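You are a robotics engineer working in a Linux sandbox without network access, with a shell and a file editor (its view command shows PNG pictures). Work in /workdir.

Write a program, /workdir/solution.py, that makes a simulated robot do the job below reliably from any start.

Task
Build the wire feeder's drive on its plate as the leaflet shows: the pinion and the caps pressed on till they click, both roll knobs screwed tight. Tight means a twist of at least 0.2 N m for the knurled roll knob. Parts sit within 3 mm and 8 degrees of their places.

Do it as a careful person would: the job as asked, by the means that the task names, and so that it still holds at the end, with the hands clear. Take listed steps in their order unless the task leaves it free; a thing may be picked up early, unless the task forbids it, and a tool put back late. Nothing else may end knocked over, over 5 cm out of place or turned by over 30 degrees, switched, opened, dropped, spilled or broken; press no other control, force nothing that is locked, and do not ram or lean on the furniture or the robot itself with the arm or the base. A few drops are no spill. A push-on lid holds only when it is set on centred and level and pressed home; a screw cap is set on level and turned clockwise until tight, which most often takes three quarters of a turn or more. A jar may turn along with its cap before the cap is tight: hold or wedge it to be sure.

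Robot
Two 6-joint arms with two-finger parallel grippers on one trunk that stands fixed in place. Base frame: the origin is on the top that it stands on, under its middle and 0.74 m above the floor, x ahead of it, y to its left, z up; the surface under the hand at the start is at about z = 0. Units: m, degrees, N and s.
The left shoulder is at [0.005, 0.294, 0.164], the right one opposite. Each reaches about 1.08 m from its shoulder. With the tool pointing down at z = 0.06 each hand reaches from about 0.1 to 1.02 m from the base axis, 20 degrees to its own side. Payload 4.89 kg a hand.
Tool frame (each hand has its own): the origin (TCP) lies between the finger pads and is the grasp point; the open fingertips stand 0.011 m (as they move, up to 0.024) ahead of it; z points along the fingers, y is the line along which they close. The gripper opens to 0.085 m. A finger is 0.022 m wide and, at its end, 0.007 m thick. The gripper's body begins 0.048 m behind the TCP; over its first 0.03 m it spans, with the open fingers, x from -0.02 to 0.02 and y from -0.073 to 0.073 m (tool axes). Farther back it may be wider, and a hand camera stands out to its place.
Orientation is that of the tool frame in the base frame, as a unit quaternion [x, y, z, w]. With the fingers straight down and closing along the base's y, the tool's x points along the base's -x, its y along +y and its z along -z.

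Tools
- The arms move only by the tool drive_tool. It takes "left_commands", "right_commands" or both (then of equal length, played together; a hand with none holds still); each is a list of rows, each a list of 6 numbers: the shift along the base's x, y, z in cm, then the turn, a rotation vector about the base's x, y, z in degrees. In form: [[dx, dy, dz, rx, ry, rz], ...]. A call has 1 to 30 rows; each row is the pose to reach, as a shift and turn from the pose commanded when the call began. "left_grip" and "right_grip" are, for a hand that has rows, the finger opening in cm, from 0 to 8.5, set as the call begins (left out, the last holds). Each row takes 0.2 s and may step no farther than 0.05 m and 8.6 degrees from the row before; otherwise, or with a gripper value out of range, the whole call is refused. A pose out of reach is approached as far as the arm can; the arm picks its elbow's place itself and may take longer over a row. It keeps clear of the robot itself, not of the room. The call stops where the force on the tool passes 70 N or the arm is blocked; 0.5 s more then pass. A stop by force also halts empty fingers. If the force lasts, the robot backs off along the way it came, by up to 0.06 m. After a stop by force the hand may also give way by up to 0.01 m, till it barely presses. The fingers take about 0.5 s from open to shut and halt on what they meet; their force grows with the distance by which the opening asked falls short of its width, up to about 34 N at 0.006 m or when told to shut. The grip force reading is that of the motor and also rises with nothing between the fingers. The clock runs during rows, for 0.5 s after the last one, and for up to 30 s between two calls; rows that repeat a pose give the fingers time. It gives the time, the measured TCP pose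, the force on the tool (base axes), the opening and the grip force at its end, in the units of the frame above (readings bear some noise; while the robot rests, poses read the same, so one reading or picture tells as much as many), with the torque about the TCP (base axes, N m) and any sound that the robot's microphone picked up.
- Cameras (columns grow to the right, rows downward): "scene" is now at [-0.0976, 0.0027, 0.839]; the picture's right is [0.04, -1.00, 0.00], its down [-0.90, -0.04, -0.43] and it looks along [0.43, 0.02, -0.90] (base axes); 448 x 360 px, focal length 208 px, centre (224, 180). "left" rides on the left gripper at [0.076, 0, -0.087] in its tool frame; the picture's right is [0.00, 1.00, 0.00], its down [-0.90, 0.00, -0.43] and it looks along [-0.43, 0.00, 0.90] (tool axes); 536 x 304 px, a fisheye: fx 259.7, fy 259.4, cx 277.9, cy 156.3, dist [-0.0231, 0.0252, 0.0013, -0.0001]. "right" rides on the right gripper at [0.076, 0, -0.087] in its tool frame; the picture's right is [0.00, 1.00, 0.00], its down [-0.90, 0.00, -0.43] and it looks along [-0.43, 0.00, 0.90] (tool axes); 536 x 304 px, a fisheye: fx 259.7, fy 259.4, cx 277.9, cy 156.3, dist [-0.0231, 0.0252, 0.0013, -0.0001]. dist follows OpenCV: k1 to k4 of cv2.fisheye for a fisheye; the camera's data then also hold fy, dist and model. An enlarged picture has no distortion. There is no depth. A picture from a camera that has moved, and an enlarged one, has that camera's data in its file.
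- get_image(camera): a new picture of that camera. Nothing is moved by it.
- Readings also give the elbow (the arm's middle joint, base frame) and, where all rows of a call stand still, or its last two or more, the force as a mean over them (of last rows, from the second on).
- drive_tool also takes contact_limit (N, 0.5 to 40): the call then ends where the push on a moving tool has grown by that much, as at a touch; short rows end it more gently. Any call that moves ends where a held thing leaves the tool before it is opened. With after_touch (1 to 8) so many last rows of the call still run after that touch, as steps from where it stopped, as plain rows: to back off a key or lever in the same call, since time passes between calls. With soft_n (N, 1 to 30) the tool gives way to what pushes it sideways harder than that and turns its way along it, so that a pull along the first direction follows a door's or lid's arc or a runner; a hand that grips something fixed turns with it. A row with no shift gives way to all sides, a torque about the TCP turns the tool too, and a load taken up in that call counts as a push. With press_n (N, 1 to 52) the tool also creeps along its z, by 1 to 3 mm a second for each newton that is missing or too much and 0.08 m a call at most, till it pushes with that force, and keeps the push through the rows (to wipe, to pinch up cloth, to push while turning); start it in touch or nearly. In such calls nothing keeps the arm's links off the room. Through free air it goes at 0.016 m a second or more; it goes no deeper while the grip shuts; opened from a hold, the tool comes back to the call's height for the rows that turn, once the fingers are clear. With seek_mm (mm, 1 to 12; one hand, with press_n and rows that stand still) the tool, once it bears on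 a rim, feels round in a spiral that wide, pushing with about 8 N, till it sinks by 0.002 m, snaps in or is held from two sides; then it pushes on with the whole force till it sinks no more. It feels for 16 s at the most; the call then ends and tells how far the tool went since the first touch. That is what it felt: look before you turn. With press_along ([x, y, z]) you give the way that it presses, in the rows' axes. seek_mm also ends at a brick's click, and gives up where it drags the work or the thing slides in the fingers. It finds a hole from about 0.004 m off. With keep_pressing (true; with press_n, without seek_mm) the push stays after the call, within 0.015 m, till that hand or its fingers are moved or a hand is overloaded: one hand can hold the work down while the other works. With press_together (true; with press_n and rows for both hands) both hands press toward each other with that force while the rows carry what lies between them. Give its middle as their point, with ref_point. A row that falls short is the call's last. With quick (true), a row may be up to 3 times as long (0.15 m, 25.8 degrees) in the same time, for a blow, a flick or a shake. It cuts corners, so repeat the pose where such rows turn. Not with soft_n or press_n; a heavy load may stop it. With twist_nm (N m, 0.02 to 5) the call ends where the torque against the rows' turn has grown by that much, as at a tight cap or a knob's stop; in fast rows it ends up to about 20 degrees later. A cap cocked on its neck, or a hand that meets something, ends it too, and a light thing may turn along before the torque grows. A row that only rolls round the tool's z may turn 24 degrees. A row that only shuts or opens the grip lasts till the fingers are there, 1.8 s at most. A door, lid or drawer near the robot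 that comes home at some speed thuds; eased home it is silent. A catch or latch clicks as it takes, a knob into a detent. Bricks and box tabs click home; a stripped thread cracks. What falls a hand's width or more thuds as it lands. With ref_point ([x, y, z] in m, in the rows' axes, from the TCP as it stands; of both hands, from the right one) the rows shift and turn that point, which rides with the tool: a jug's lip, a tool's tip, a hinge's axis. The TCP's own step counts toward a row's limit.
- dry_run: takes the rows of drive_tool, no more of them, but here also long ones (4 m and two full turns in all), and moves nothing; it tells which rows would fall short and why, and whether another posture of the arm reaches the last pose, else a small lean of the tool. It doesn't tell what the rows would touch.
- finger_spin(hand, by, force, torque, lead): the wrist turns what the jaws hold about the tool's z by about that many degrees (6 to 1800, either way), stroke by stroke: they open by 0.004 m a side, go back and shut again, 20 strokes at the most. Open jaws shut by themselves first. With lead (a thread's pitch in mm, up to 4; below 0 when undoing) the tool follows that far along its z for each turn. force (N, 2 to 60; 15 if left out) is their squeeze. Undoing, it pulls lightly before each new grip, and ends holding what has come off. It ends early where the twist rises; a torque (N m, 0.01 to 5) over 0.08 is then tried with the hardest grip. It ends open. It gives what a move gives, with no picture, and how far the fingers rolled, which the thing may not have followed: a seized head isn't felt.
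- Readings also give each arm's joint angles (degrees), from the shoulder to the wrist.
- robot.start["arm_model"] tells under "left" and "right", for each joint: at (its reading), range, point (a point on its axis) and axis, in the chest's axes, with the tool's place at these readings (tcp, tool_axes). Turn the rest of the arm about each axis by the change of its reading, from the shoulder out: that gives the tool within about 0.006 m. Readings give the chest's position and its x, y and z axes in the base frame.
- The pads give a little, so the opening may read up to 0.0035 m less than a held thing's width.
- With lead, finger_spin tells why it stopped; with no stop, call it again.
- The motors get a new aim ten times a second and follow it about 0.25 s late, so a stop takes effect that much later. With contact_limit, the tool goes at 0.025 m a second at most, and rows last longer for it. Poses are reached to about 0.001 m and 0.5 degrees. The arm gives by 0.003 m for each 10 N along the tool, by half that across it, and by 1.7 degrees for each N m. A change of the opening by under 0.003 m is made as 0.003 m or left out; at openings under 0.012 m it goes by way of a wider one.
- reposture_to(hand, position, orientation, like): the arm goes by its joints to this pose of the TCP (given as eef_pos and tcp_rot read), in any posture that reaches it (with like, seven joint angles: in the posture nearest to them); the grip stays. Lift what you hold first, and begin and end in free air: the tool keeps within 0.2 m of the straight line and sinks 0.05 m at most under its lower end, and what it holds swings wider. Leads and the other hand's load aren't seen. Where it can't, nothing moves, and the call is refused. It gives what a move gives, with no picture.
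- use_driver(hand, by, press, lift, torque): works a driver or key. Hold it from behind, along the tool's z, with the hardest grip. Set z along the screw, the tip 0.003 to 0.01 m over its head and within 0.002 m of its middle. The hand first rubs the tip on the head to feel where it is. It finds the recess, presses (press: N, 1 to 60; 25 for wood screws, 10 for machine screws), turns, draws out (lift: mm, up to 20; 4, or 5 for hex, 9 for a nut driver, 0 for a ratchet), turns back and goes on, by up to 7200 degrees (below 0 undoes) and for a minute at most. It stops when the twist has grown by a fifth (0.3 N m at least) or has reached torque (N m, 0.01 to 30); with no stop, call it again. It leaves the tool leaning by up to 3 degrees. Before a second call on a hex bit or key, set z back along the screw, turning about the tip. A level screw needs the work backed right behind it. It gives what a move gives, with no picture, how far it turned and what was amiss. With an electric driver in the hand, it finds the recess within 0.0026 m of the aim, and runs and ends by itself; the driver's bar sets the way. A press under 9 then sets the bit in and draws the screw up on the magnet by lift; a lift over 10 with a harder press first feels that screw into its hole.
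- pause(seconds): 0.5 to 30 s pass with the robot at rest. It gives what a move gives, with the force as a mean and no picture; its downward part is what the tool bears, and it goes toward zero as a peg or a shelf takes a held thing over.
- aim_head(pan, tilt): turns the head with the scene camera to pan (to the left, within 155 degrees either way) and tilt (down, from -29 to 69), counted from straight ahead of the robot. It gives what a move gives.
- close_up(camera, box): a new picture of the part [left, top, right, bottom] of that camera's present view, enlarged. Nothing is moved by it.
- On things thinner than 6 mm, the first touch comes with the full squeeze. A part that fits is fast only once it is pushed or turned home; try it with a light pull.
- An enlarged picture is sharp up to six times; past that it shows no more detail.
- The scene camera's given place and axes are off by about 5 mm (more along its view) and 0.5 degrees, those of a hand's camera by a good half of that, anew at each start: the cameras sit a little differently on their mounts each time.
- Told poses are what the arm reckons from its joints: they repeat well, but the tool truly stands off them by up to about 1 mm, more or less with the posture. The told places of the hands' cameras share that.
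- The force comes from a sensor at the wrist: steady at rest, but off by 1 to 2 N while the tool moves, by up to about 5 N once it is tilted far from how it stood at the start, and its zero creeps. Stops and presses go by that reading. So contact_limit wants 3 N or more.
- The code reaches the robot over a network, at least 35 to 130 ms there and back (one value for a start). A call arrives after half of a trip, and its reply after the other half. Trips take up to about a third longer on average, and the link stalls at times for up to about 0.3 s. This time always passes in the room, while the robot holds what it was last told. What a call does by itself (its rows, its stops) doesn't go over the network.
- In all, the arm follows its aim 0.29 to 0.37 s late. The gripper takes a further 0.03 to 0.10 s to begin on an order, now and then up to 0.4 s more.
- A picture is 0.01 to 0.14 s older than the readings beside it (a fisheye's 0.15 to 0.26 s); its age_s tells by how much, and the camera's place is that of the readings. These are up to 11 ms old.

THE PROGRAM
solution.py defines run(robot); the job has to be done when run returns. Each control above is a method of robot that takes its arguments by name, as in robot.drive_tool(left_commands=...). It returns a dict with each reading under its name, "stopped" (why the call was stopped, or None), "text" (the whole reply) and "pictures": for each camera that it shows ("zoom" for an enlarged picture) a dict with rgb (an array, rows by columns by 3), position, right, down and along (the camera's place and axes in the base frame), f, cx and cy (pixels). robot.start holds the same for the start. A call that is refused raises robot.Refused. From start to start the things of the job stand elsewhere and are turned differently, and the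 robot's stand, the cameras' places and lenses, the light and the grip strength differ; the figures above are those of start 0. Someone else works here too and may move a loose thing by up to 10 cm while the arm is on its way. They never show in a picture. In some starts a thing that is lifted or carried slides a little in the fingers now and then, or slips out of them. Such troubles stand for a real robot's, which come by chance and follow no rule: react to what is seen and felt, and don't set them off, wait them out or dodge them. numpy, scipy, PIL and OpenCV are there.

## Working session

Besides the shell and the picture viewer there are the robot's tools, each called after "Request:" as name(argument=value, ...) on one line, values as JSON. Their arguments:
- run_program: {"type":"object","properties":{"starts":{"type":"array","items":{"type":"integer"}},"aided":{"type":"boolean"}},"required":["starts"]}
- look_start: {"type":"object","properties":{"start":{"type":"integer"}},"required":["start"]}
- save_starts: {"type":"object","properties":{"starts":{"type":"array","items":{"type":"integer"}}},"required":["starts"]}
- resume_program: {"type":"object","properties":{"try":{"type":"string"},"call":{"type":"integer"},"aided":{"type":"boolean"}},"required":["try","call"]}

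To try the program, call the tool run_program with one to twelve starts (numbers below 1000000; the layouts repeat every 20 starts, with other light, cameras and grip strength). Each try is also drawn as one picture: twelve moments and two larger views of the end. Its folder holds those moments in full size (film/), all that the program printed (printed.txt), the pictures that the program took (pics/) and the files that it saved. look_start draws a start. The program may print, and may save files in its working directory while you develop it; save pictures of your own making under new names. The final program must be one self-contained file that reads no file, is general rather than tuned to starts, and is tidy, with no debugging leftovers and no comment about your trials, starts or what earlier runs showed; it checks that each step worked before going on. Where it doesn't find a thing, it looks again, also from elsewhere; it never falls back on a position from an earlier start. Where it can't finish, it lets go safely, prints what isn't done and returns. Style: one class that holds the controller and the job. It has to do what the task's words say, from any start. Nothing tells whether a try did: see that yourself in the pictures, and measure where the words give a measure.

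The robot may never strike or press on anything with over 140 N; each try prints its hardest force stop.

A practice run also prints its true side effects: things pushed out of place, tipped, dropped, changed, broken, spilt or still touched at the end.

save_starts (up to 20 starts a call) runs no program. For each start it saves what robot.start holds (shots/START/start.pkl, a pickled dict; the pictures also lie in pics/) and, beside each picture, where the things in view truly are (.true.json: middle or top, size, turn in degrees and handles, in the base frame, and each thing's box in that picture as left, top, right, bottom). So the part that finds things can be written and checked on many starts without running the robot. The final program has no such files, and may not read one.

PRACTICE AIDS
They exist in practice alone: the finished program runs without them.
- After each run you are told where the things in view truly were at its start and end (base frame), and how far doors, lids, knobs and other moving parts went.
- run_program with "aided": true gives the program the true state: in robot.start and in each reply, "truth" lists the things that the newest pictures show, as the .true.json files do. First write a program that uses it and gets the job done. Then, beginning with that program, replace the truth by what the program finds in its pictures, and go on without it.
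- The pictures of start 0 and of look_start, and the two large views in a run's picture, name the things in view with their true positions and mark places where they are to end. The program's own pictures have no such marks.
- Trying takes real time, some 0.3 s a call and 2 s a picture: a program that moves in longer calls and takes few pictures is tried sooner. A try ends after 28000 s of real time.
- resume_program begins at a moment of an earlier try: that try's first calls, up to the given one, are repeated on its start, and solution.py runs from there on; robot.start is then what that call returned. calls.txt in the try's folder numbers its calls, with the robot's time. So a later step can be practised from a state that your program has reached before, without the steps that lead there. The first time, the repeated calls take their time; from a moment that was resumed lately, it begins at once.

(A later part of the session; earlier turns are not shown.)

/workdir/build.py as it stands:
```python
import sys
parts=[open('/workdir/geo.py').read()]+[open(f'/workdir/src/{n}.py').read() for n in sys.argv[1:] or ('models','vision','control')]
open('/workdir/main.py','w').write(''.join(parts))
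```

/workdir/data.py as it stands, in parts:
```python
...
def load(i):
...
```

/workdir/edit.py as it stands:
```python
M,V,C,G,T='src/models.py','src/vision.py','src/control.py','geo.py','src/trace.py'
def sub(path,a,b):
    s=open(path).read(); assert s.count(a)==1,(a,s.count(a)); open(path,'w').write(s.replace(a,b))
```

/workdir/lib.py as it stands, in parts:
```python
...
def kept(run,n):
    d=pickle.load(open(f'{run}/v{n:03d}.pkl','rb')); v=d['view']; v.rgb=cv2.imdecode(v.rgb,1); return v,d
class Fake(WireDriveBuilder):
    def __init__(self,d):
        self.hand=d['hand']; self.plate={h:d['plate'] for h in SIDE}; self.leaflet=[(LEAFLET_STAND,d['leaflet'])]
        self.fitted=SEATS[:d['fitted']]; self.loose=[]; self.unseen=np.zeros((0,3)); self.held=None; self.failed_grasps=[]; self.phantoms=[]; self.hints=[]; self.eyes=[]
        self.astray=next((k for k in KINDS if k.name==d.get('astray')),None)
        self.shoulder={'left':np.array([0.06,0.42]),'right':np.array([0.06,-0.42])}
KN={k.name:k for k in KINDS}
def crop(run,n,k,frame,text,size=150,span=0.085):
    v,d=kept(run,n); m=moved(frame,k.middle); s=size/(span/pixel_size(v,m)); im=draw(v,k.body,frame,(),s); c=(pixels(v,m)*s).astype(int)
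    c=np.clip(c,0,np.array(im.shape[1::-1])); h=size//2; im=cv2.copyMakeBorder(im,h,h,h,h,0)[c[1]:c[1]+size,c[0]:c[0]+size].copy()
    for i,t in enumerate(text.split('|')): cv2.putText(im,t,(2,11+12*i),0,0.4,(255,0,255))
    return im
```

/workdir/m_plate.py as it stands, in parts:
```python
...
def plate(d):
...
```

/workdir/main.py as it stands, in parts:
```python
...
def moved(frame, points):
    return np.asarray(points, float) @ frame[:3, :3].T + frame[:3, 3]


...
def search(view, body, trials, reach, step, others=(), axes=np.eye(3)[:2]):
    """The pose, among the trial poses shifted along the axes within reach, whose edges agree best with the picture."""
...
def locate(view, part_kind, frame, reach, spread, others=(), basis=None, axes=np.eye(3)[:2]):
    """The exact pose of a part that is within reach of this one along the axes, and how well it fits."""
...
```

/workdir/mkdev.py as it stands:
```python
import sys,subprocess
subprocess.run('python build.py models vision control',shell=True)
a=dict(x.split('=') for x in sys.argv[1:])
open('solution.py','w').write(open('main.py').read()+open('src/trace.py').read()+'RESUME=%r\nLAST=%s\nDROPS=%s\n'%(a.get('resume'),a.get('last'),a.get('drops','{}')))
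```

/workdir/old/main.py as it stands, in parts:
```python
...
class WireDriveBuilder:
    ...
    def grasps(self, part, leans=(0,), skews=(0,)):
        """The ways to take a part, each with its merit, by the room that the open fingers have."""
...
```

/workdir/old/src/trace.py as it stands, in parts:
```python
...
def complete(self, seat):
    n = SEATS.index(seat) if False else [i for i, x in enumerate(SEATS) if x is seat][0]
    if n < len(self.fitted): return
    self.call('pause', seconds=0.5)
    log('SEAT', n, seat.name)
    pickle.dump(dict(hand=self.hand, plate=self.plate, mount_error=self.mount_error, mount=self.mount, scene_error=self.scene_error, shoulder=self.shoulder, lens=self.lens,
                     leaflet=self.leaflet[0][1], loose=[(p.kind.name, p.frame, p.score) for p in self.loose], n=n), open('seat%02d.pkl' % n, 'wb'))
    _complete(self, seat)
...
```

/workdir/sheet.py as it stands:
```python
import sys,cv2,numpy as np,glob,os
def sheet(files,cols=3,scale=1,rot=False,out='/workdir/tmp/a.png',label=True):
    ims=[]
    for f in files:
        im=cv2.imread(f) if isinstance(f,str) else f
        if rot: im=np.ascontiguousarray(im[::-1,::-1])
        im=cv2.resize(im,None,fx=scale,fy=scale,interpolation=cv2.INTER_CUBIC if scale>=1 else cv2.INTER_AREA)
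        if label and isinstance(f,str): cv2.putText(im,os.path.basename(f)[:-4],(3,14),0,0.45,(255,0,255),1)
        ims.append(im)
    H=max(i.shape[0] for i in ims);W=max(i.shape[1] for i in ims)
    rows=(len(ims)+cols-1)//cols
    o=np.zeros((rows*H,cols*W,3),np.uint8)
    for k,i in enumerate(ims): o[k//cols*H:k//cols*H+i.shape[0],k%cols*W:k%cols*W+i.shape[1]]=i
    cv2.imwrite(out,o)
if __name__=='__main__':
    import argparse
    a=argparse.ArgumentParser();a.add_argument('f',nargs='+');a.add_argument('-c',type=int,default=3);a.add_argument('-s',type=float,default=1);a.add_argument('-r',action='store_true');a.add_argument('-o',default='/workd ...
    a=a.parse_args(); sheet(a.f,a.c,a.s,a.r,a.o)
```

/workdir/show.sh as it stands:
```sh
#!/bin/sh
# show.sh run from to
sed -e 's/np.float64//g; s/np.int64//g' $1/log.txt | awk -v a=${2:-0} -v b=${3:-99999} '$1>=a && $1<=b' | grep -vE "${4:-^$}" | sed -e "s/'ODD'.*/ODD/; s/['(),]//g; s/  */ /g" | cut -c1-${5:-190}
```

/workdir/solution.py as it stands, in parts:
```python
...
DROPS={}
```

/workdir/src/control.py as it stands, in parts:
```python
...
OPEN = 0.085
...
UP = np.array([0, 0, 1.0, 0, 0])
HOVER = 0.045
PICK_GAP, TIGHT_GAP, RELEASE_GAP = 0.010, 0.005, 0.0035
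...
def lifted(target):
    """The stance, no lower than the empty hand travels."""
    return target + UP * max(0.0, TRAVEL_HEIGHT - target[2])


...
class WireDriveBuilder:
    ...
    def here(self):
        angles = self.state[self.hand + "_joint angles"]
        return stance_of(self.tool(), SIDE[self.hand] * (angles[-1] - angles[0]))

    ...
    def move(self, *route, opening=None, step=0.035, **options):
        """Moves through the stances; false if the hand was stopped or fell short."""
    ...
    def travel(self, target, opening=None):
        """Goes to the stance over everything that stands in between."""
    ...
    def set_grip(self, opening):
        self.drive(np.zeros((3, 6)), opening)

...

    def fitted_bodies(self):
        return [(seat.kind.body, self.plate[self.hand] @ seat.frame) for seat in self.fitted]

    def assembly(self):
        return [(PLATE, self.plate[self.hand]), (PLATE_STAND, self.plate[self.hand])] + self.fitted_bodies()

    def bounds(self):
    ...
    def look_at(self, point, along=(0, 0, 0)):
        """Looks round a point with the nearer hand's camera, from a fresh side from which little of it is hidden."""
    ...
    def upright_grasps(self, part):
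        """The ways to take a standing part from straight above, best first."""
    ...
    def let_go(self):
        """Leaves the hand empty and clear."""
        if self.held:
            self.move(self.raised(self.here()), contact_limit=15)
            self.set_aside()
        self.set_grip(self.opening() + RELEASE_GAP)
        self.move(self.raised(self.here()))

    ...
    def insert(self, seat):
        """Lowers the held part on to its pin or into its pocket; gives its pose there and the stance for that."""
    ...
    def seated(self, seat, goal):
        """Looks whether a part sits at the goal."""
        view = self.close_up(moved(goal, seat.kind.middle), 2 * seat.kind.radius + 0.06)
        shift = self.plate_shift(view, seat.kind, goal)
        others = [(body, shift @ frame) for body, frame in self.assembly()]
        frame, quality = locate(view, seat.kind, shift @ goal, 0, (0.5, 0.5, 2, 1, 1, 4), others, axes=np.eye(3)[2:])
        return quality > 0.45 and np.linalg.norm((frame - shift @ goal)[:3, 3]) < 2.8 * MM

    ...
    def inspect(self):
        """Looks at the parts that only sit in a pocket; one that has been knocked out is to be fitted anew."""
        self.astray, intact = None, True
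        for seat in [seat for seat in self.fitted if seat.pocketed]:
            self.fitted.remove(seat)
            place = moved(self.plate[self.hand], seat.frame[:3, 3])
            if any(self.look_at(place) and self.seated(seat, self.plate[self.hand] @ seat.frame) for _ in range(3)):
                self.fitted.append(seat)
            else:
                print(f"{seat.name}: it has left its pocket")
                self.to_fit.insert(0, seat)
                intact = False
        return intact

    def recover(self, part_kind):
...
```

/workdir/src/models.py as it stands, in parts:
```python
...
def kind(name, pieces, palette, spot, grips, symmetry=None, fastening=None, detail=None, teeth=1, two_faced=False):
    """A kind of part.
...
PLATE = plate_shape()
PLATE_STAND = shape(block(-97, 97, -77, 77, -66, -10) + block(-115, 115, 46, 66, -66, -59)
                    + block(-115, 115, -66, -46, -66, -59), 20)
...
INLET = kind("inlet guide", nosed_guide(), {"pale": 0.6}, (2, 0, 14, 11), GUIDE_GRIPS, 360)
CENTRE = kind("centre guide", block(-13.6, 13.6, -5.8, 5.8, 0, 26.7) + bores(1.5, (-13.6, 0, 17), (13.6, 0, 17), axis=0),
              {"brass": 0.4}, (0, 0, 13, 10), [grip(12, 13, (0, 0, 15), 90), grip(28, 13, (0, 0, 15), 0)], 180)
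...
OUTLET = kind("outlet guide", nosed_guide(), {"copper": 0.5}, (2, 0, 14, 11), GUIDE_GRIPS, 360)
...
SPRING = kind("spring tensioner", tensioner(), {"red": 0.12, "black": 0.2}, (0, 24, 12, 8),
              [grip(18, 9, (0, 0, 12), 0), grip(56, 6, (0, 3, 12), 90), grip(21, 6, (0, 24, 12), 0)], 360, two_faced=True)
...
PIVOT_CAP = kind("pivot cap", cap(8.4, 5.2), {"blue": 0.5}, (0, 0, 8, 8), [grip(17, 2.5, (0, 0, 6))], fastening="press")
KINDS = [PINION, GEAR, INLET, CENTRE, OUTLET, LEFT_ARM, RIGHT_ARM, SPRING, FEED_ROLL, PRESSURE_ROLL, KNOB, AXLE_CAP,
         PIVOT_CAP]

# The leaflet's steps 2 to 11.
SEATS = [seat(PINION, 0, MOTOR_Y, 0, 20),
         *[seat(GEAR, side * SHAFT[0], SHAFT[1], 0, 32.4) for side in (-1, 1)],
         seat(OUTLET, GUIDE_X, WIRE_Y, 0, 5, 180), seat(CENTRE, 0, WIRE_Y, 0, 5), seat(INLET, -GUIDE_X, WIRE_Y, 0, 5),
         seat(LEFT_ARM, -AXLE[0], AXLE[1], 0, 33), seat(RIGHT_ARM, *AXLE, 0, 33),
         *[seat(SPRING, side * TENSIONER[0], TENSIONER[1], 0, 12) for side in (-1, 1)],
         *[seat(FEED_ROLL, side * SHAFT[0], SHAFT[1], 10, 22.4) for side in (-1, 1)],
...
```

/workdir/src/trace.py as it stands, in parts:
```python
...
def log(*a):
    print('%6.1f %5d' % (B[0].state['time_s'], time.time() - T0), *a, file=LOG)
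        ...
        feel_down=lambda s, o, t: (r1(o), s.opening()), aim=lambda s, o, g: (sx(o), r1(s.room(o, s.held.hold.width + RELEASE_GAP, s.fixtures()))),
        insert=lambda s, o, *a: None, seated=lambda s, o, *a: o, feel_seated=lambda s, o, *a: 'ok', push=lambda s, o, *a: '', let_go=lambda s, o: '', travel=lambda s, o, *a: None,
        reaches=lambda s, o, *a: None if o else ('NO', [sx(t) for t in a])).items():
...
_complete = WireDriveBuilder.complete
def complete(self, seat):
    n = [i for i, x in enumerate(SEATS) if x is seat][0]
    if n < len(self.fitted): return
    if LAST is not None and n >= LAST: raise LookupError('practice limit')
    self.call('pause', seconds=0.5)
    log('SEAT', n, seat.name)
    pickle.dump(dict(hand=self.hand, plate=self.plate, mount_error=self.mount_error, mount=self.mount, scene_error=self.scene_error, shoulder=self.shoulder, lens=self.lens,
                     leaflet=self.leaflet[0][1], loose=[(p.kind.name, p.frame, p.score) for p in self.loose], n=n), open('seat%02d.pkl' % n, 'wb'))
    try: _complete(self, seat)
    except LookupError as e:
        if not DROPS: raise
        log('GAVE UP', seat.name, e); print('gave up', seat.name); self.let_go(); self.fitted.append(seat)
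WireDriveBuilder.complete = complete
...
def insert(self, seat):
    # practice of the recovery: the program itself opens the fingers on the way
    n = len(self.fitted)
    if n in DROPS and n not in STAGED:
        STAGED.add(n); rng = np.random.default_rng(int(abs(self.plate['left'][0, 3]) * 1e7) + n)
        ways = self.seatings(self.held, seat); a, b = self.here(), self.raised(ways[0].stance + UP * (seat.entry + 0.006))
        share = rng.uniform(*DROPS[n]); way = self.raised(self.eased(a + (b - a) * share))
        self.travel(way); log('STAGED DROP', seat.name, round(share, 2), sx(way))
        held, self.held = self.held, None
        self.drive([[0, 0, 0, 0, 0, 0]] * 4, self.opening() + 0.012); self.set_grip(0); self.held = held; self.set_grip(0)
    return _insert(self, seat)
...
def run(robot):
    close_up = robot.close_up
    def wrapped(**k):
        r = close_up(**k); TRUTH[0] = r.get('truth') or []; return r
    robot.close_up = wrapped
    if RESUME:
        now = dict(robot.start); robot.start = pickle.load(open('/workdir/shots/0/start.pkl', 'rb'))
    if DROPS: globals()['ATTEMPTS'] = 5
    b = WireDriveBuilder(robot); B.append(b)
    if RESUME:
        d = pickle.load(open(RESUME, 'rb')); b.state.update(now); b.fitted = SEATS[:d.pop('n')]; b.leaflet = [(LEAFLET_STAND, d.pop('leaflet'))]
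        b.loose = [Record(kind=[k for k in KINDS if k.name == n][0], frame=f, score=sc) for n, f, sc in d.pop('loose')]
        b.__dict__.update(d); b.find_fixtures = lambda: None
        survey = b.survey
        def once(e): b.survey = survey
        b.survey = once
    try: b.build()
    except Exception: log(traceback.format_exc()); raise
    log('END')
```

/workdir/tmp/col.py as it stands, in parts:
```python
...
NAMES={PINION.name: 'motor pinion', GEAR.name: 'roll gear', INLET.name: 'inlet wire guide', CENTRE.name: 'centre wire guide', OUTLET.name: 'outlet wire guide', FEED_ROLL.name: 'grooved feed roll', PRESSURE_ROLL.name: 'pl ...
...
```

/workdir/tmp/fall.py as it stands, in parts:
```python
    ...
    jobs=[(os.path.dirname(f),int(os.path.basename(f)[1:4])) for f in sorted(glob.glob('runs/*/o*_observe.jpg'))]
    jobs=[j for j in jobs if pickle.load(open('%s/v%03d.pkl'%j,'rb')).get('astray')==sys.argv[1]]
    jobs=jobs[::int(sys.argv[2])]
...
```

```bash
cd /workdir && python - <<'E'
from edit import *
sub(C,'''        self.astray, intact = None, True
        for seat in [seat for seat in self.fitted if seat.pocketed]:
            self.fitted.remove(seat)
            place = moved(self.plate[self.hand], seat.frame[:3, 3])
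            if any(self.look_at(place) and self.seated(seat, self.plate[self.hand] @ seat.frame) for _ in range(3)):
                self.fitted.append(seat)
            else:
                print(f"{seat.name}: it has left its pocket")
                self.to_fit.insert(0, seat)
                intact = False
        return intact
''','''        self.astray, intact = None, True
        for seat in [seat for seat in self.fitted if seat.kind in POCKETED]:
            place = moved(self.plate[self.hand], seat.frame[:3, 3])
            if not any(self.look_at(place) and self.seated(seat, self.plate[self.hand] @ seat.frame) for _ in range(3)):
                print(f"{seat.name}: it has left its pocket")
                self.fitted.remove(seat)
                self.to_fit.insert(0, seat)
                intact = False
        return intact
''')
sub(C,'''    def fitted_bodies(self):
        return [(seat.kind.body, self.plate[self.hand] @ seat.frame) for seat in self.fitted]

    def assembly(self):
        return [(PLATE, self.plate[self.hand]), (PLATE_STAND, self.plate[self.hand])] + self.fitted_bodies()
''','''    def fitted_bodies(self, but=None):
        return [(seat.kind.body, self.plate[self.hand] @ seat.frame) for seat in self.fitted if seat is not but]

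    def assembly(self, but=None):
        return [(PLATE, self.plate[self.hand]), (PLATE_STAND, self.plate[self.hand])] + self.fitted_bodies(but)
''')
sub(C,'for body, frame in self.assembly()]\n        frame, quality','for body, frame in self.assembly(but=seat)]\n        frame, quality')
sub(M,'''         PIVOT_CAP]
''','''         PIVOT_CAP]
POCKETED = [INLET, CENTRE, OUTLET, SPRING]
''')
sub(T,'''    if n < len(self.fitted): return
''','')
sub(T,"self.let_go(); self.fitted.append(seat)","self.let_go(); self.to_fit.remove(seat)")
sub(T,"b.fitted = SEATS[:d.pop('n')];","n = d.pop('n'); b.fitted = SEATS[:n]; b.to_fit = SEATS[n:];")
sub(T,"    n = len(self.fitted)\n    if n in DROPS","    n = SEATS.index(seat)\n    if n in DROPS")
sub(T,"insert=lambda s, o, *a: None,","insert=lambda s, o, *a: None, inspect=lambda s, o: o,")
sub(T,'''    try: _complete(self, seat)
''','''    if n in KNOCK:
        # practice of the inspection: the program itself takes a fitted part out and drops it
        victim = SEATS[KNOCK.pop(n)]; fitted = self.fitted; self.fitted = [x for x in fitted if x is not victim]
        part = Record(kind=victim.kind, frame=self.plate[self.hand] @ victim.frame); grasps = self.upright_grasps(part)
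        if grasps:
            g = grasps[0]; self.travel(g.stance + UP * HOVER, g.hold.width + RELEASE_GAP); self.move(g.stance); self.set_grip(0)
            rng = np.random.default_rng(int(abs(self.plate['left'][0, 3]) * 1e7) + n)
            self.move(g.stance + UP * 0.03); self.move(g.stance + (*rng.uniform(-0.02, 0.02, 2), 0.03, rng.uniform(-25, 25), 0)); self.set_grip(OPEN); self.move(lifted(self.here()))
            log('STAGED KNOCK', victim.name)
        self.fitted = fitted; self.inspect(); return
    try: _complete(self, seat)
''')
s=open('mkdev.py').read()
s=s.replace("DROPS=%s\\n'%(a.get('resume'),a.get('last'),a.get('drops','{}'))","DROPS=%s\\nKNOCK=%s\\n'%(a.get('resume'),a.get('last'),a.get('drops','{}'),a.get('knock','{}'))")
open('mkdev.py','w').write(s)
s=open('lib.py').read()
s=s.replace("self.fitted=SEATS[:d['fitted']];","self.fitted=SEATS[:d['fitted']]; self.to_fit=SEATS[d['fitted']:];")
open('lib.py','w').write(s)
E
sleep 240; cat tmp/ex.out; ls tmp/exc | wc -l
```

```text
73
```

```bash
cd /workdir && for i in $(seq 56); do [ -s tmp/ex.out ] && break; sleep 10; done; cat tmp/ex.out | cut -c1-400; ls tmp/exc | wc -l
```

```text
174
```

```bash
cd /workdir && cat runs/{021*,022*,025*,028_start10*,028_start119}/log.txt | grep -c " examine "; for i in $(seq 56); do [ -s tmp/ex.out ] && break; sleep 10; done; cat tmp/ex.out | cut -c1-400; ls tmp/exc | wc -l
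```

```text
248
false [(0.27, '025_start119', 58), (0.29, '021_start6', 72), (0.33, '022_start17', 118), (0.35, '022_start2', 218), (0.38, '022_start17', 138), (0.71, '021_start1', 64), (0.76, '022_start17', 202), (0.81, '022_start17', 197), (0.81, '022_start17', 211), (0.82, '022_start17', 205), (0.82, '022_start17', 208), (0.82, '025_start102', 89), (0.84, '021_start9', 76), (0.84, '025_start102', 86), (0.85, '
false single [0, 0, 0, 0, 0, 0, 0, np.float64(0.02), np.float64(0.08), np.float64(0.09), np.float64(0.12), np.float64(0.16), np.float64(0.21), np.float64(0.25), np.float64(0.25), np.float64(0.32), np.float64(0.34), np.float64(0.36), np.float64(0.53), np.float64(0.63), np.float64(0.69), np.float64(0.7), np.float64(0.74), np.float64(0.78), np.float64(0.82), np.float64(0.82), np.float64(0.82), np.flo
021_start1 79 outlet guide 0.72 [np.float64(0.68), np.float64(0.63)] [-0.5 -0.6  0.2] 10.0 0 0.013
021_start1 114 inlet guide 0.77 [np.float64(0.54), np.float64(0.43)] [1.1 0.1 0.3] 0.0 0 0.079
021_start14 31 roll gear 0.59 [np.float64(0.43), np.float64(0.59)] [ 0.5  1.2 -0.2] 8.0 9 0.074
021_start14 81 centre guide 0.81 [np.float64(0.68), np.float64(0.67)] [-1.7 -1.2 -2.5] 91.0 90 0.006
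021_start14 106 centre guide 0.84 [np.float64(0.78), np.float64(0.77)] [-0.8 -1.4  0.3] 91.0 0 0.014
021_start6 79 centre guide 0.78 [np.float64(0.69), np.float64(0.74)] [ 0.3 -0.9  1.6] 98.0 90 0.006
021_start6 85 centre guide 0.78 [np.float64(0.66), np.float64(0.8)] [-1.  -0.9 -0.3] 178.0 90 0.014
021_start6 99 inlet guide 0.70 [np.float64(0.73), np.float64(0.43)] [ 1.1 -0.2  0.3] 178.0 0 0.084
021_start9 56 centre guide 0.81 [np.float64(0.58), np.float64(0.76)] [1.4 0.4 0.4] 96.0 90 0.006
021_start9 61 centre guide 0.83 [np.float64(0.59), np.float64(0.72)] [0.9 0.3 0.2] 96.0 90 0.006
021_start9 69 centre guide 0.78 [np.float64(0.68), np.float64(0.69)] [-1.3 -0.9 -1. ] 79.0 90 0.006
021_start9 80 centre guide 0.86 [np.float64(0.6), np.float64(0.74)] [0.9 0.7 0.5] 96.0 90 0.006
021_start9 91 centre guide 0.72 [np.float64(0.59), np.float64(0.64)] [ 1.1  0.8 -1. ] 98.0 90 0.006
021_start9 102 centre guide 0.82 [np.float64(0.52), np.float64(0.64)] [1.4 1.  0.1] 96.0 90 0.006
021_start9 116 inlet guide 0.69 [np.float64(0.48), np.float64(0.51)] [-0.7  0.2  0.5] 90.0 90 0.019
022_start10 53 right pressure arm 0.79 [0, np.float64(0.72)] [ 1.   1.4 -0.6] 90.0 90 0.017
022_start17 65 spring tensioner 0.85 [np.float64(0.44), np.float64(0.49)] [-0.1  2.1  0.1] 89.0 90 0.01
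022_start17 115 feed roll 0.18 [np.float64(0.24), np.float64(0.29)] [ 15.9  -4.3 -20.2] 93.0 75 0.088
022_start2 51 inlet guide 0.78 [np.float64(0.36), np.float64(0.72)] [ 0.9  0.8 -0. ] 90.0 90 0.019
022_start2 98 pressure roll 0.19 [np.float64(0.57), np.float64(0.41)] [  6.3  -4.2 -25.2] 81.0 0 0.073
022_start2 101 pressure roll 0.00 [np.float64(0.28), np.float64(0.6)] [-0.3 -0.1  0.6] 2.0 0 0.073
022_start2 113 pressure roll 0.44 [np.float64(0.37), np.float64(0.46)] [  2.5  -0.1 -14.7] 25.0 0 0.073
022_start2 121 pressure roll 0.53 [np.float64(0.65), np.float64(0.6)] [  0.7  -0.8 -12.4] 28.0 0 0.073
022_start2 125 pressure roll 0.00 [np.float64(0.51), np.float64(0.47)] [ 1.   2.  -6.6] 42.0 0 0.073
022_start2 128 pressure roll 0.00 [np.float64(0.37), np.float64(0.48)] [ 0.2  0.1 -0.1] 2.0 0 0.073
022_start2 132 pressure roll 0.00 [np.float64(0.49), np.float64(0.47)] [ 0.8  2.1 -5.8] 41.0 0 0.073
022_start2 144 pressure roll 0.22 [np.float64(0.6), np.float64(0.46)] [-13.4  -0.5 -20.5] 87.0 0 0.073
022_start2 154 pressure roll 0.00 [np.float64(0.53), np.float64(0.75)] [1.4 0.7 0.4] 2.0 0 0.078
022_start2 166 pressure roll 0.00 [np.float64(0.78), np.float64(0.71)] [0.7 0.2 0.6] 1.0 0 0.078
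022_start2 168 pressure roll 0.00 [np.float64(0.17), np.float64(0.3)] [ 11.8 -38.5  -5. ] 1.0 0 0.073
022_start2 172 pressure roll 0.00 [np.float64(0.53), np.float64(0.48)] [ 0.8  0.4 -0.2] 2.0 0 0.078
022_start2 236 axle cap 0.88 [np.float64(0.63), np.float64(0.56)] [ 0.3  0.6 -2.1] 15.0 0 0.073
022_start2 260 axle cap 0.83 [np.float64(0.66), np.float64(0.6)] [ 0.4  1.  -2.7] 17.0 0 0.073
022_start8 81 spring tensioner 0.47 [np.float64(0.41), np.float64(0.32)] [ 0.8 -0.7 -0.1] 12.0 0 0.078
028_start103 82 feed roll 0.48 [np.float64(0.57), np.float64(0.45)] [1.9 0.1 0. ] 0.0 0 0.007
028_start119 40 centre guide 0.00 [np.float64(0.64), np.float64(0.68)] [-0.3 -3.8  4.8] 92.0 90 0.006
028_start119 53 centre guide 0.83 [np.float64(0.7), np.float64(0.75)] [-1.9 -2.2  0.6] 0.0 0 0.014
028_start119 101 feed roll 0.63 [np.float64(0.28), np.float64(0.61)] [ 1.3 -0.7 -1. ] 90.0 90 0.019
177 real
238
```

```bash
cd /workdir && python - <<'E'
import pickle,numpy as np
O={(r['run'],r['n2']):r for r in pickle.load(open('tmp/ex_old.pkl','rb'))}
N=pickle.load(open('tmp/ex.pkl','rb'))
c=0
for r in N:
    o=O.get((r['run'],r['n2']))
    if o:
        c+=1
        if abs(o['score']-r['score'])>0.15 and max(o['score'],r['score'])>0.3: print(r['run'][5:],r['n2'],r['kind'],r['real'],'%.2f -> %.2f'%(o['score'],r['score']))
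print(c,len(N))
print([(r['run'][5:],r['n2'],r['kind'],round(float(r['score']),2)) for r in N if not r['real'] and r['score']>0.3 and r['kind'] not in ('roll knob','axle cap','pivot cap')])
E
grep -E "GAVE|SEAT" runs/022_start2/log.txt | cut -c1-90 | head -30
```

```text
0 239
[('021_start1', 64, 'roll gear', 0.71), ('021_start9', 76, 'centre guide', 0.84), ('022_start17', 118, 'feed roll', 0.33), ('022_start17', 138, 'feed roll', 0.38)]
  76.9    78 SEAT 0 motor pinion
 113.0   113 SEAT 1 left roll gear
 152.8   154 SEAT 2 right roll gear
 261.1   262 SEAT 3 outlet guide
 327.3   328 SEAT 4 centre guide
 409.5   411 SEAT 5 inlet guide
 535.0   562 GAVE UP inlet guide the inlet guide could not be fitted
 538.5   564 SEAT 6 left pressure arm
 553.7   578 GAVE UP left pressure arm the left pressure arm could not be fitted
 557.2   580 SEAT 7 right pressure arm
 571.7   591 GAVE UP right pressure arm the right pressure arm could not be fitted
 575.2   594 SEAT 8 left spring tensioner
 704.7   746 SEAT 9 right spring tensioner
 817.1   885 SEAT 10 left feed roll
 893.3   975 SEAT 11 right feed roll
 979.1  1071 SEAT 12 left pressure roll
1402.0  1625 GAVE UP left pressure roll the left pressure roll could not be fitted
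1405.5  1628 SEAT 13 right pressure roll
1585.2  1833 GAVE UP right pressure roll the right pressure roll could not be fitted
1588.7  1836 SEAT 14 left roll knob
1824.3  2101 SEAT 15 right roll knob
2128.7  2452 SEAT 16 left axle cap
2417.3  2855 GAVE UP left axle cap the left axle cap could not be fitted
2420.8  2857 SEAT 17 right axle cap
2752.7  3362 GAVE UP right axle cap the right axle cap could not be fitted
2780.8  3380 SEAT 18 left pivot cap
2913.5  3553 SEAT 19 right pivot cap
3071.3  3737 GAVE UP right pivot cap the right pivot cap could not be fitted
```

```bash
cd /workdir && python mkdev.py "knock={10:3,12:5,14:4,18:8}" && python -c "import ast;ast.parse(open('solution.py').read())" && tail -4 solution.py
```

```text
RESUME=None
LAST=None
DROPS={}
KNOCK={10:3,12:5,14:4,18:8}
```

Request:
run_program(starts=[122,109,111,112], aided=true)

```text
start 122: the program ran to its end; ended at 1854 s after 903 calls; force stops 0; side effects: none; picture: runs/029_start122/film.png
truly, at the start (base frame, m): centre wire guide middle [0.243, -0.256, 0.014], turned -71.0 degrees; inlet wire guide middle [0.342, 0.037, 0.013], turned -101.0 degrees; outlet wire guide middle [0.214, -0.39, 0.013], turned -80.0 degrees; roll gear middle [0.427, 0.021, 0.005], turned -106.0 degrees; grooved feed roll middle [0.353, 0.144, 0.007], turned -119.0 degrees; plain pressure roll middle [0.346, 0.216, 0.007], turned -104.0 degrees; left pressure arm middle [0.447, 0.128, 0.017], turned -102.0 degrees; spring tensioner middle [0.484, 0.268, 0.012], turned -59.0 degrees; roll gear middle [0.337, -0.263, 0.005], turned -99.0 degrees; grooved feed roll middle [0.349, -0.327, 0.007], turned -96.0 degrees; plain pressure roll middle [0.331, -0.407, 0.007], turned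 -56.0 degrees; right pressure arm middle [0.427, -0.315, 0.017], turned -112.0 degrees; spring tensioner middle [0.357, -0.507, 0.012], turned -124.0 degrees; motor pinion middle [0.186, 0.018, 0.011], turned -77.0 degrees; knurled roll knob middle [0.171, 0.117, 0.009], turned -53.0 degrees; axle cap middle [0.452, 0.215, 0.007], turned -106.0 degrees
truly, at the end (base frame, m): centre wire guide middle [0.307, -0.087, 0.086], turned 118.0 degrees; inlet wire guide middle [0.31, -0.027, 0.079], turned -91.0 degrees; outlet wire guide middle [0.31, -0.172, 0.079], turned 90.0 degrees; roll gear middle [0.29, -0.138, 0.071], turned 121.0 degrees; grooved feed roll middle [0.29, -0.138, 0.083], turned -12.0 degrees; plain pressure roll middle [0.331, -0.138, 0.083], turned -93.0 degrees; left pressure arm middle [0.346, -0.05, 0.083], turned -91.0 degrees; spring tensioner middle [0.383, -0.182, 0.078], turned -90.0 degrees; roll gear middle [0.29, -0.062, 0.071], turned -72.0 degrees; grooved feed roll middle [0.29, -0.062, 0.083], turned 3.0 degrees; plain pressure roll middle [0.33, -0.062, 0.083], turned -28.0 degrees; right pressure arm middle [0.346, -0.15, 0.083], turned -90.0 degrees; spring tensioner middle [0.383, -0.018, 0.078], turned -90.0 degrees; motor pinion middle [0.268, -0.1, 0.077], turned -82.0 degrees; knurled roll knob middle [0.171, 0.117, 0.009], turned -53.0 degrees; axle cap middle [0.452, 0.215, 0.007], turned -106.0 degrees
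right roll gear: it slipped out of the fingers
outlet guide: it has left its pocket
outlet guide: it slipped out of the fingers
centre guide: it has left its pocket
centre guide: the fingers cannot get at it
centre guide: the fingers cannot get at it
centre guide: the fingers cannot get at it
centre guide: the fingers cannot get at it
centre guide: the fingers cannot get at it
centre guide: the fingers cannot get at it
centre guide: the fingers cannot get at it
centre guide: the fingers cannot get at it
centre guide: the fingers cannot get at it
centre guide: the fingers cannot get at it
centre guide: the fingers cannot get at it
centre guide: the fingers cannot get at it
Stopped: the centre guide could not be fitted
Not done: centre guide, left roll knob, right roll knob, left axle cap, right axle cap, left pivot cap, right pivot cap

start 109: the program ran to its end; ended at 2464 s after 1088 calls; force stops 0; side effects: none; picture: runs/029_start109/film.png
truly, at the start (base frame, m): centre wire guide middle [0.218, -0.203, 0.014], turned -54.0 degrees; inlet wire guide middle [0.307, 0.232, 0.013], turned -60.0 degrees; outlet wire guide middle [0.336, -0.179, 0.013], turned -102.0 degrees; roll gear middle [0.452, 0.07, 0.005], turned -109.0 degrees; grooved feed roll middle [0.359, 0.241, 0.007], turned -94.0 degrees; plain pressure roll middle [0.353, 0.312, 0.007], turned -99.0 degrees; left pressure arm middle [0.45, 0.23, 0.017], turned -113.0 degrees; spring tensioner middle [0.499, 0.316, 0.012], turned -113.0 degrees; roll gear middle [0.474, -0.076, 0.005], turned -111.0 degrees; grooved feed roll middle [0.33, -0.253, 0.007], turned -125.0 degrees; plain pressure roll middle [0.332, -0.324, 0.007], turned -99.0 degrees; right pressure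 arm middle [0.444, -0.159, 0.017], turned -88.0 degrees; spring tensioner middle [0.474, -0.299, 0.012], turned -76.0 degrees; motor pinion middle [0.171, 0.155, 0.011], turned -99.0 degrees; knurled roll knob middle [0.244, 0.337, 0.009], turned -127.0 degrees; axle cap middle [0.299, 0.332, 0.007], turned -81.0 degrees
truly, at the end (base frame, m): centre wire guide middle [0.31, 0.0, 0.08], turned -90.0 degrees; inlet wire guide middle [0.31, 0.072, 0.079], turned -90.0 degrees; outlet wire guide middle [0.31, -0.072, 0.079], turned 90.0 degrees; roll gear middle [0.29, 0.038, 0.071], turned -167.0 degrees; grooved feed roll middle [0.29, -0.038, 0.083], turned -175.0 degrees; plain pressure roll middle [0.33, -0.039, 0.083], turned -102.0 degrees; left pressure arm middle [0.345, 0.05, 0.083], turned -89.0 degrees; spring tensioner middle [0.383, -0.082, 0.078], turned -90.0 degrees; roll gear middle [0.29, -0.038, 0.071], turned -53.0 degrees; grooved feed roll middle [0.29, 0.038, 0.083], turned 137.0 degrees; plain pressure roll middle [0.33, 0.037, 0.083], turned -118.0 degrees; right pressure arm middle [0.345, -0.05, 0.083], turned -89.0 degrees; spring tensioner middle [0.385, 0.082, 0.081], turned -104.0 degrees; motor pinion middle [0.268, 0.0, 0.077], turned -106.0 degrees; knurled roll knob middle [0.29, -0.038, 0.099], turned 174.0 degrees; axle cap middle [0.33, -0.039, 0.098], turned -134.0 degrees
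outlet guide: it has left its pocket
outlet guide: it slipped out of the fingers
outlet guide: it is no longer where it was seen
left pressure roll: it slipped out of the fingers
centre guide: it has left its pocket
centre guide: it slipped out of the fingers
centre guide: the fingers cannot get at it
centre guide: it slipped out of the fingers
Not done: left pivot cap, right pivot cap

start 111: the program ran to its end; ended at 1856 s after 799 calls; force stops 0; side effects: none; picture: runs/029_start111/film.png
truly, at the start (base frame, m): centre wire guide middle [0.211, -0.195, 0.014], turned -126.0 degrees; inlet wire guide middle [0.248, 0.219, 0.013], turned -107.0 degrees; outlet wire guide middle [0.17, -0.254, 0.013], turned -115.0 degrees; roll gear middle [0.422, 0.085, 0.005], turned -103.0 degrees; grooved feed roll middle [0.318, 0.254, 0.007], turned -101.0 degrees; plain pressure roll middle [0.349, 0.329, 0.007], turned -114.0 degrees; left pressure arm middle [0.432, 0.187, 0.017], turned -79.0 degrees; spring tensioner middle [0.367, 0.411, 0.012], turned -58.0 degrees; roll gear middle [0.327, -0.185, 0.005], turned -61.0 degrees; grooved feed roll middle [0.349, -0.272, 0.007], turned -81.0 degrees; plain pressure roll middle [0.347, -0.333, 0.007], turned -101.0 degrees; right pressure arm middle [0.467, -0.183, 0.017], turned -106.0 degrees; spring tensioner middle [0.471, -0.321, 0.012], turned -91.0 degrees; motor pinion middle [0.193, 0.096, 0.011], turned -107.0 degrees; knurled roll knob middle [0.19, 0.265, 0.009], turned -113.0 degrees; axle cap middle [0.423, 0.329, 0.007], turned -79.0 degrees
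truly, at the end (base frame, m): centre wire guide middle [0.3, -0.001, 0.079], turned -157.0 degrees; inlet wire guide middle [0.31, 0.072, 0.079], turned -90.0 degrees; outlet wire guide middle [0.31, -0.072, 0.079], turned 90.0 degrees; roll gear middle [0.29, 0.038, 0.071], turned 168.0 degrees; grooved feed roll middle [0.29, -0.038, 0.083], turned -180.0 degrees; plain pressure roll middle [0.331, -0.038, 0.083], turned -122.0 degrees; left pressure arm middle [0.345, 0.05, 0.083], turned -90.0 degrees; spring tensioner middle [0.383, -0.082, 0.078], turned -90.0 degrees; roll gear middle [0.29, -0.038, 0.071], turned 11.0 degrees; grooved feed roll middle [0.29, 0.038, 0.083], turned 7.0 degrees; plain pressure roll middle [0.33, 0.038, 0.083], turned -92.0 degrees; right pressure arm middle [0.346, -0.05, 0.083], turned -90.0 degrees; spring tensioner middle [0.383, 0.082, 0.078], turned -90.0 degrees; motor pinion middle [0.268, 0.0, 0.077], turned -104.0 degrees; knurled roll knob middle [0.19, 0.265, 0.009], turned -113.0 degrees; axle cap middle [0.423, 0.329, 0.007], turned -79.0 degrees
outlet guide: it has left its pocket
centre guide: it has left its pocket
centre guide: the fingers cannot get at it
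centre guide: the fingers cannot get at it
centre guide: the fingers cannot get at it
centre guide: the fingers cannot get at it
centre guide: the fingers cannot get at it
centre guide: the fingers cannot get at it
centre guide: the fingers cannot get at it
centre guide: the fingers cannot get at it
centre guide: the fingers cannot get at it
centre guide: the fingers cannot get at it
centre guide: the fingers cannot get at it
centre guide: the fingers cannot get at it
Stopped: the centre guide could not be fitted
Not done: centre guide, left roll knob, right roll knob, left axle cap, right axle cap, left pivot cap, right pivot cap

start 112: the program ran to its end; ended at 1763 s after 830 calls; force stops 0; side effects: none; picture: runs/029_start112/film.png
truly, at the start (base frame, m): centre wire guide middle [0.235, -0.15, 0.014], turned -68.0 degrees; inlet wire guide middle [0.218, 0.225, 0.013], turned -104.0 degrees; outlet wire guide middle [0.169, -0.137, 0.013], turned -116.0 degrees; roll gear middle [0.421, 0.068, 0.005], turned -55.0 degrees; grooved feed roll middle [0.322, 0.265, 0.007], turned -105.0 degrees; plain pressure roll middle [0.362, 0.338, 0.007], turned -79.0 degrees; left pressure arm middle [0.49, 0.211, 0.017], turned -101.0 degrees; spring tensioner middle [0.478, 0.332, 0.012], turned -115.0 degrees; roll gear middle [0.346, -0.158, 0.005], turned -114.0 degrees; grooved feed roll middle [0.314, -0.227, 0.007], turned -88.0 degrees; plain pressure roll middle [0.361, -0.304, 0.007], turned -108.0 degrees; right pressure arm middle [0.427, -0.153, 0.017], turned -92.0 degrees; spring tensioner middle [0.443, -0.381, 0.012], turned -125.0 degrees; motor pinion middle [0.183, 0.102, 0.011], turned -61.0 degrees; knurled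 roll knob middle [0.131, 0.182, 0.009], turned -76.0 degrees; axle cap middle [0.383, 0.251, 0.007], turned -102.0 degrees
truly, at the end (base frame, m): centre wire guide middle [0.31, 0.0, 0.08], turned 90.0 degrees; inlet wire guide middle [0.31, 0.073, 0.079], turned -90.0 degrees; outlet wire guide middle [0.31, -0.072, 0.079], turned 90.0 degrees; roll gear middle [0.29, 0.038, 0.071], turned -146.0 degrees; grooved feed roll middle [0.29, -0.038, 0.083], turned 167.0 degrees; plain pressure roll middle [0.331, -0.039, 0.083], turned -88.0 degrees; left pressure arm middle [0.345, 0.05, 0.083], turned -90.0 degrees; spring tensioner middle [0.383, -0.082, 0.078], turned -90.0 degrees; roll gear middle [0.29, -0.038, 0.071], turned -84.0 degrees; grooved feed roll middle [0.29, 0.038, 0.083], turned -97.0 degrees; plain pressure roll middle [0.33, 0.038, 0.083], turned -110.0 degrees; right pressure arm middle [0.346, -0.05, 0.083], turned -90.0 degrees; spring tensioner middle [0.473, 0.018, 0.01], turned -97.0 degrees; motor pinion middle [0.268, 0.0, 0.077], turned -59.0 degrees; knurled roll knob middle [0.29, 0.038, 0.099], turned -110.0 degrees; axle cap middle [0.331, -0.038, 0.098], turned -137.0 degrees
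outlet guide: it has left its pocket
centre guide: it has left its pocket
left spring tensioner: it has left its pocket
Not done: left spring tensioner, left pivot cap, right pivot cap
```

```bash
cd /workdir; for s in 109 111 112 122; do grep -E "STAGED|inspect" runs/029_start$s/log.txt | awk '{printf "%s %s %s %s| ", $1,$3,$4,$5}'; echo; done; ./show.sh runs/029_start109 0 9999 "reaches|observe" 170 | awk '/SEAT 18/{p=1} p' | head -24; cat runs/029_start*/log.txt | grep "locate seated" | sed 's/.* q //' | awk '{print $1}' | sort -n | awk '{printf "%s ",$1} NR>45{exit}'
```

```text
510.1 STAGED KNOCK outlet| 569.3 inspect False cpu| 865.1 inspect True cpu| 984.2 inspect True cpu| 1099.9 inspect True cpu| 1159.6 STAGED KNOCK centre| 1200.0 inspect False cpu| 1807.8 inspect True cpu| 2426.0 STAGED KNOCK left| 2457.2 inspect True cpu| 
520.4 STAGED KNOCK outlet| 577.5 inspect False cpu| 801.3 inspect True cpu| 896.7 STAGED KNOCK centre| 935.8 inspect False cpu| 
632.0 STAGED KNOCK outlet| 688.4 inspect False cpu| 898.5 inspect True cpu| 990.8 STAGED KNOCK centre| 1029.7 inspect False cpu| 1712.7 STAGED KNOCK left| 1756.2 inspect False cpu| 
284.5 inspect True | 612.5 STAGED KNOCK outlet| 659.9 inspect False cpu| 887.6 inspect True cpu| 1013.4 inspect True cpu| 1105.8 STAGED KNOCK centre| 1151.7 inspect False cpu| 
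2413.6 2891 SEAT 18 left pivot cap
2426.0 2901 STAGED KNOCK left spring tensioner
2430.1 2907 look_at left [310.3 80.0 65.7] [303.6 88.7 267.5 -53.6 -12.1] True cpu 1.5
2430.1 2910 locate seated o250 q 0.94 shift [-0.1 -0.1 0.9] yaw 0.3 tilt 0.2 truth [-0.0 -0.6 -0.4] 0 -0.4
2430.1 2910 seated True
2435.2 2915 look_at left [379.8 82.1 65.8] [439.8 16.4 243.4 -46.7 -44.9] True
2435.2 2918 locate seated o252 q 0.53 shift [-0.0 0.2 -2.3] yaw -7.9 tilt 0.1 truth [1.9 -0.5 5.6] 19 -6.2
2435.2 2918 seated True
2446.1 2928 look_at right [380.0 -80.6 65.9] [371.6 -88.3 267.3 46.7 -11.8] True
2446.1 2929 locate seated o254 q 0.70 shift [0.0 -0.1 1.1] yaw -2.2 tilt 0.1 truth [-0.8 0.3 -1.7] 0 2.2
2446.1 2929 seated True
2451.0 2934 look_at right [311.0 -80.1 66.6] [260.0 -146.4 245.7 53.7 12.0] True
2451.0 2936 locate seated o256 q 0.83 shift [0.2 -0.2 -0.4] yaw -0.5 tilt 0.2 truth [-1.3 0.3 -0.2] 0 0.5
2451.0 2936 seated True
2457.2 2943 look_at right [311.1 -0.8 66.6] [300.6 3.7 267.3 -20.7 -12.3] True cpu 1.6
2457.2 2945 locate seated o258 q 0.82 shift [0.0 -0.1 -1.8] yaw -0.1 tilt 0.1 truth [-0.9 0.8 1.8] 0 0.1
2457.2 2945 seated True
2457.2 2945 inspect True cpu 8.0
2463.9 2949 END
0.12 0.14 0.17 0.18 0.19 0.20 0.20 0.20 0.21 0.21 0.22 0.24 0.25 0.25 0.26 0.27 0.28 0.28 0.28 0.28 0.29 0.32 0.33 0.37 0.37 0.39 0.43 0.49 0.53 0.54 0.55 0.60 0.63 0.64 0.66 0.67 0.67 0.69 0.69 0.69 0.70 0.70 0.70 0.70 0.70 0.70 
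```

```bash
cd /workdir && python - <<'E'
import re,glob,numpy as np,pickle
from lib import *
rows=[]
for run in sorted(glob.glob('runs/02[89]*')):
    for l in open(run+'/log.txt'):
        l=l.replace('np.float64','').replace('(','').replace(')','')
        m=re.search(r"locate seated o(\d+) q ([\d.]+) shift (\[.*?\]) yaw (\S+) tilt (\S+) truth (.*)",l)
        if m:
            d=pickle.load(open('%s/v%03d.pkl'%(run,int(m[1])),'rb'))
            rows.append((d['kind'],float(m[2]),np.linalg.norm(eval(m[3])),abs(float(m[4])),float(m[5]),m[6],run[5:],m[1]))
for k in KINDS:
    R=[r for r in rows if r[0]==k.name]
    print('%-19s'%k.name,len(R),'q',np.percentile([r[1] for r in R],[0,10,50]).round(2),'shift',np.percentile([r[2] for r in R],[50,90,100]).round(1))
for r in rows:
    if r[1]>0.35 and (r[1]<0.66 or r[2]>2 or (KN[r[0]].symmetry and r[3]>2.3)): print(r[0],r[1],round(r[2],1),*r[3:])
E
```

```text
motor pinion        12 q [0.9  0.93 0.94] shift [0.6 0.9 0.9]
roll gear           24 q [0.6  0.65 0.82] shift [0.4 0.5 0.5]
inlet guide         29 q [0.8  0.83 0.93] shift [0.6 0.9 1.3]
centre guide        40 q [0.14 0.27 0.92] shift [0.8 2.  2.8]
outlet guide        42 q [0.12 0.21 0.83] shift [1.  2.1 2.2]
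left pressure arm   11 q [0.67 0.7  0.72] shift [0.4 0.7 0.8]
right pressure arm  11 q [0.69 0.72 0.75] shift [0.4 0.7 1. ]
spring tensioner    60 q [0.17 0.55 0.8 ] shift [0.8 1.7 2.3]
feed roll           21 q [0.84 0.87 0.93] shift [0.4 1.  1.6]
pressure roll       20 q [0.56 0.91 0.93] shift [0.5 0.9 1. ]
roll knob           16 q [0.78 0.8  0.86] shift [0.1 0.3 1.4]
axle cap            16 q [0.85 0.87 0.9 ] shift [1.1 1.3 1.7]
pivot cap           12 q [0.92 0.94 0.95] shift [0.8 0.9 1. ]
spring tensioner 0.62 0.3 3.4 0.4 [-0.6, -1.8, -0.5], 0, 3.4 028_start101 56
spring tensioner 0.61 0.1 3.7 0.2 [1.6, -1.1, -0.2], 0, 3.8 028_start103 73
pressure roll 0.56 0.5 0.2 0.3 [1.6, 0.8, -0.2], 0, None 028_start103 105
outlet guide 0.84 2.1 0.3 0.2 [1.1, -1.2, -2.6], 0, -0.3 028_start104 27
spring tensioner 0.6 0.2 3.6 0.4 [0.4, -0.7, 0.5], 0, 3.6 028_start106 57
roll gear 0.6 0.2 0.5 0.2 [-0.0, 0.8, -0.7], 0, None 028_start107 22
outlet guide 0.81 2.2 0.3 0.2 [0.2, -1.6, -2.5], 0, 0.3 028_start108 49
roll gear 0.6 0.4 0.0 0.2 [0.4, -0.8, -1.1], 0, None 028_start122 22
spring tensioner 0.63 0.2 1.4 0.3 [-1.0, 0.2, -0.7], 0, 1.4 029_start109 94
outlet guide 0.7 2.0 0.3 0.4 [-0.5, 0.0, -2.5], 0, 0.3 029_start109 96
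spring tensioner 0.55 0.5 3.2 0.2 [-1.2, 0.1, -1.2], 0, 3.2 029_start109 130
centre guide 0.39 2.3 0.2 0.1 [17.5, 1.9, 3.0], 90, 178.7 029_start109 140
centre guide 0.37 0.3 0.2 0.2 [17.7, 2.5, 1.2], 90, 179.1 029_start109 142
spring tensioner 0.53 2.3 7.9 0.1 [1.9, -0.5, 5.6], 19, -6.2 029_start109 252
roll gear 0.64 0.3 0.7 0.1 [0.9, -0.2, -0.5], 0, None 029_start111 24
centre guide 0.43 0.8 9.2 0.1 [-11.0, -0.5, -0.7], 79, -76.3 029_start111 110
spring tensioner 0.73 1.9 2.7 0.2 [-0.9, 0.9, -1.7], 0, -2.8 029_start112 81
centre guide 0.37 2.8 4.1 0.3 [6.1, -0.8, 0.4], 90, -95.9 029_start112 123
spring tensioner 0.49 0.3 5.7 0.2 [0.8, -0.8, 0.3], 0, 5.5 029_start122 62
spring tensioner 0.6 0.3 2.5 0.3 [0.1, -1.0, 0.2], 0, 2.4 029_start122 76
spring tensioner 0.92 2.3 0.1 0.4 [0.0, -0.9, 2.2], 0, -0.0 029_start122 101
spring tensioner 0.89 2.2 0.1 0.4 [-0.1, -1.1, 2.0], 0, -0.0 029_start122 120
spring tensioner 0.54 0.1 3.4 0.1 [0.3, -1.2, -0.3], 0, 3.3 029_start122 142
```

```bash
cd /workdir && cat > tmp/seated.py <<'E'
import sys; sys.path.insert(0,'/workdir/tmp')
from col import *
def job(a):
    run,n=a; cv2.setNumThreads(1); v,d=kept(run,n); k=KN[d['kind']]; f=Fake(d); st=d['start']
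    if not k.symmetry: return None
    seat=min(SEATS,key=lambda s:np.linalg.norm((d['plate']@s.frame-st)[:3,3])+(s.kind is not k))
    t=min([t for t in d['truth'] if t['name']==NAMES.get(k.name,k.name)],key=lambda t:np.linalg.norm(t['centre']-moved(st,k.middle)),default=None)
    ok=t is not None and np.linalg.norm(t['centre']-moved(st,k.middle))<0.004 and t['tilt']<5
    others=f.assembly(but=seat); out=[]
    for sp in ((0.5,0.5,2,1,1,4),(0.5,0.5,2,1,1,1),(0.5,0.5,1,0.5,0.5,1)):
        fr,q=locate(v,k,st,0,sp,others,axes=np.eye(3)[2:]); out.append((q,np.linalg.norm((fr-st)[:3,3])*1000))
    return k.name,ok,run[5:],n,out
jobs=[(os.path.dirname(f),int(os.path.basename(f)[1:4])) for f in sorted(glob.glob('runs/02[589]*/o*_seated.jpg'))]
with Pool(2) as p: R=[r for r in p.map(job,jobs,4) if r]
for k in KINDS:
  for ok in (True,False):
    A=np.array([r[4] for r in R if r[0]==k.name and r[1]==ok])
    if len(A): print('%-19s'%k.name,ok,len(A),*[(np.sort(A[:,i,0])[:4] if ok else np.sort(A[:,i,0])[-3:]).round(2).tolist()+[round(A[:,i,1].max(),1).item()] for i in range(3)])
E
python build.py; time python tmp/seated.py
```

```text
inlet guide         True 32 [0.8, 0.82, 0.83, 0.83, 1.3] [0.82, 0.83, 0.83, 0.83, 1.3] [0.82, 0.83, 0.84, 0.84, 1.4]
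centre guide        True 31 [0.67, 0.82, 0.83, 0.87, 1.8] [0.62, 0.81, 0.81, 0.82, 1.8] [0.64, 0.8, 0.81, 0.82, 1.9]
centre guide        False 12 [0.37, 0.39, 0.42, 2.8] [0.36, 0.39, 0.39, 3.1] [0.34, 0.38, 0.39, 2.1]
outlet guide        True 34 [0.7, 0.71, 0.71, 0.73, 2.5] [0.69, 0.7, 0.7, 0.71, 2.5] [0.7, 0.71, 0.71, 0.71, 2.3]
outlet guide        False 12 [0.26, 0.28, 0.33, 2.2] [0.27, 0.31, 0.36, 2.4] [0.29, 0.3, 0.35, 2.2]
left pressure arm   True 14 [0.67, 0.68, 0.7, 0.7, 0.8] [0.67, 0.68, 0.7, 0.71, 0.8] [0.67, 0.68, 0.7, 0.71, 1.0]
right pressure arm  True 14 [0.68, 0.69, 0.72, 0.72, 1.0] [0.68, 0.69, 0.72, 0.72, 0.7] [0.68, 0.69, 0.71, 0.72, 0.8]
spring tensioner    True 62 [0.5, 0.54, 0.55, 0.58, 2.2] [0.44, 0.46, 0.49, 0.53, 2.3] [0.45, 0.45, 0.47, 0.53, 2.3]
spring tensioner    False 4 [0.21, 0.26, 0.52, 2.4] [0.28, 0.31, 0.33, 3.2] [0.23, 0.31, 0.32, 1.9]
real	0m13.639s
user	0m24.489s
sys	0m1.518s
```

```bash
cd /workdir && rm -f tmp/a.png && python - <<'E'
from lib import *
ims=[]
for run,n in (('029_start122',62),('029_start122',142),('029_start109',130),('028_start106',57),('028_start103',73)):
    v,d=kept('runs/'+run,n); f=Fake(d); st=d['start']; k=SPRING
    seat=min(SEATS,key=lambda s:np.linalg.norm((d['plate']@s.frame-st)[:3,3])+(s.kind is not k))
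    fr,q=locate(v,k,st,0,(0.5,0.5,2,1,1,1),f.assembly(but=seat),axes=np.eye(3)[2:])
    ims.append(crop('runs/'+run,n,k,fr,'%.2f'%q,380,0.07))
cv2.imwrite('tmp/a.png',np.hstack(ims))
E
```

```text
(no output)
```

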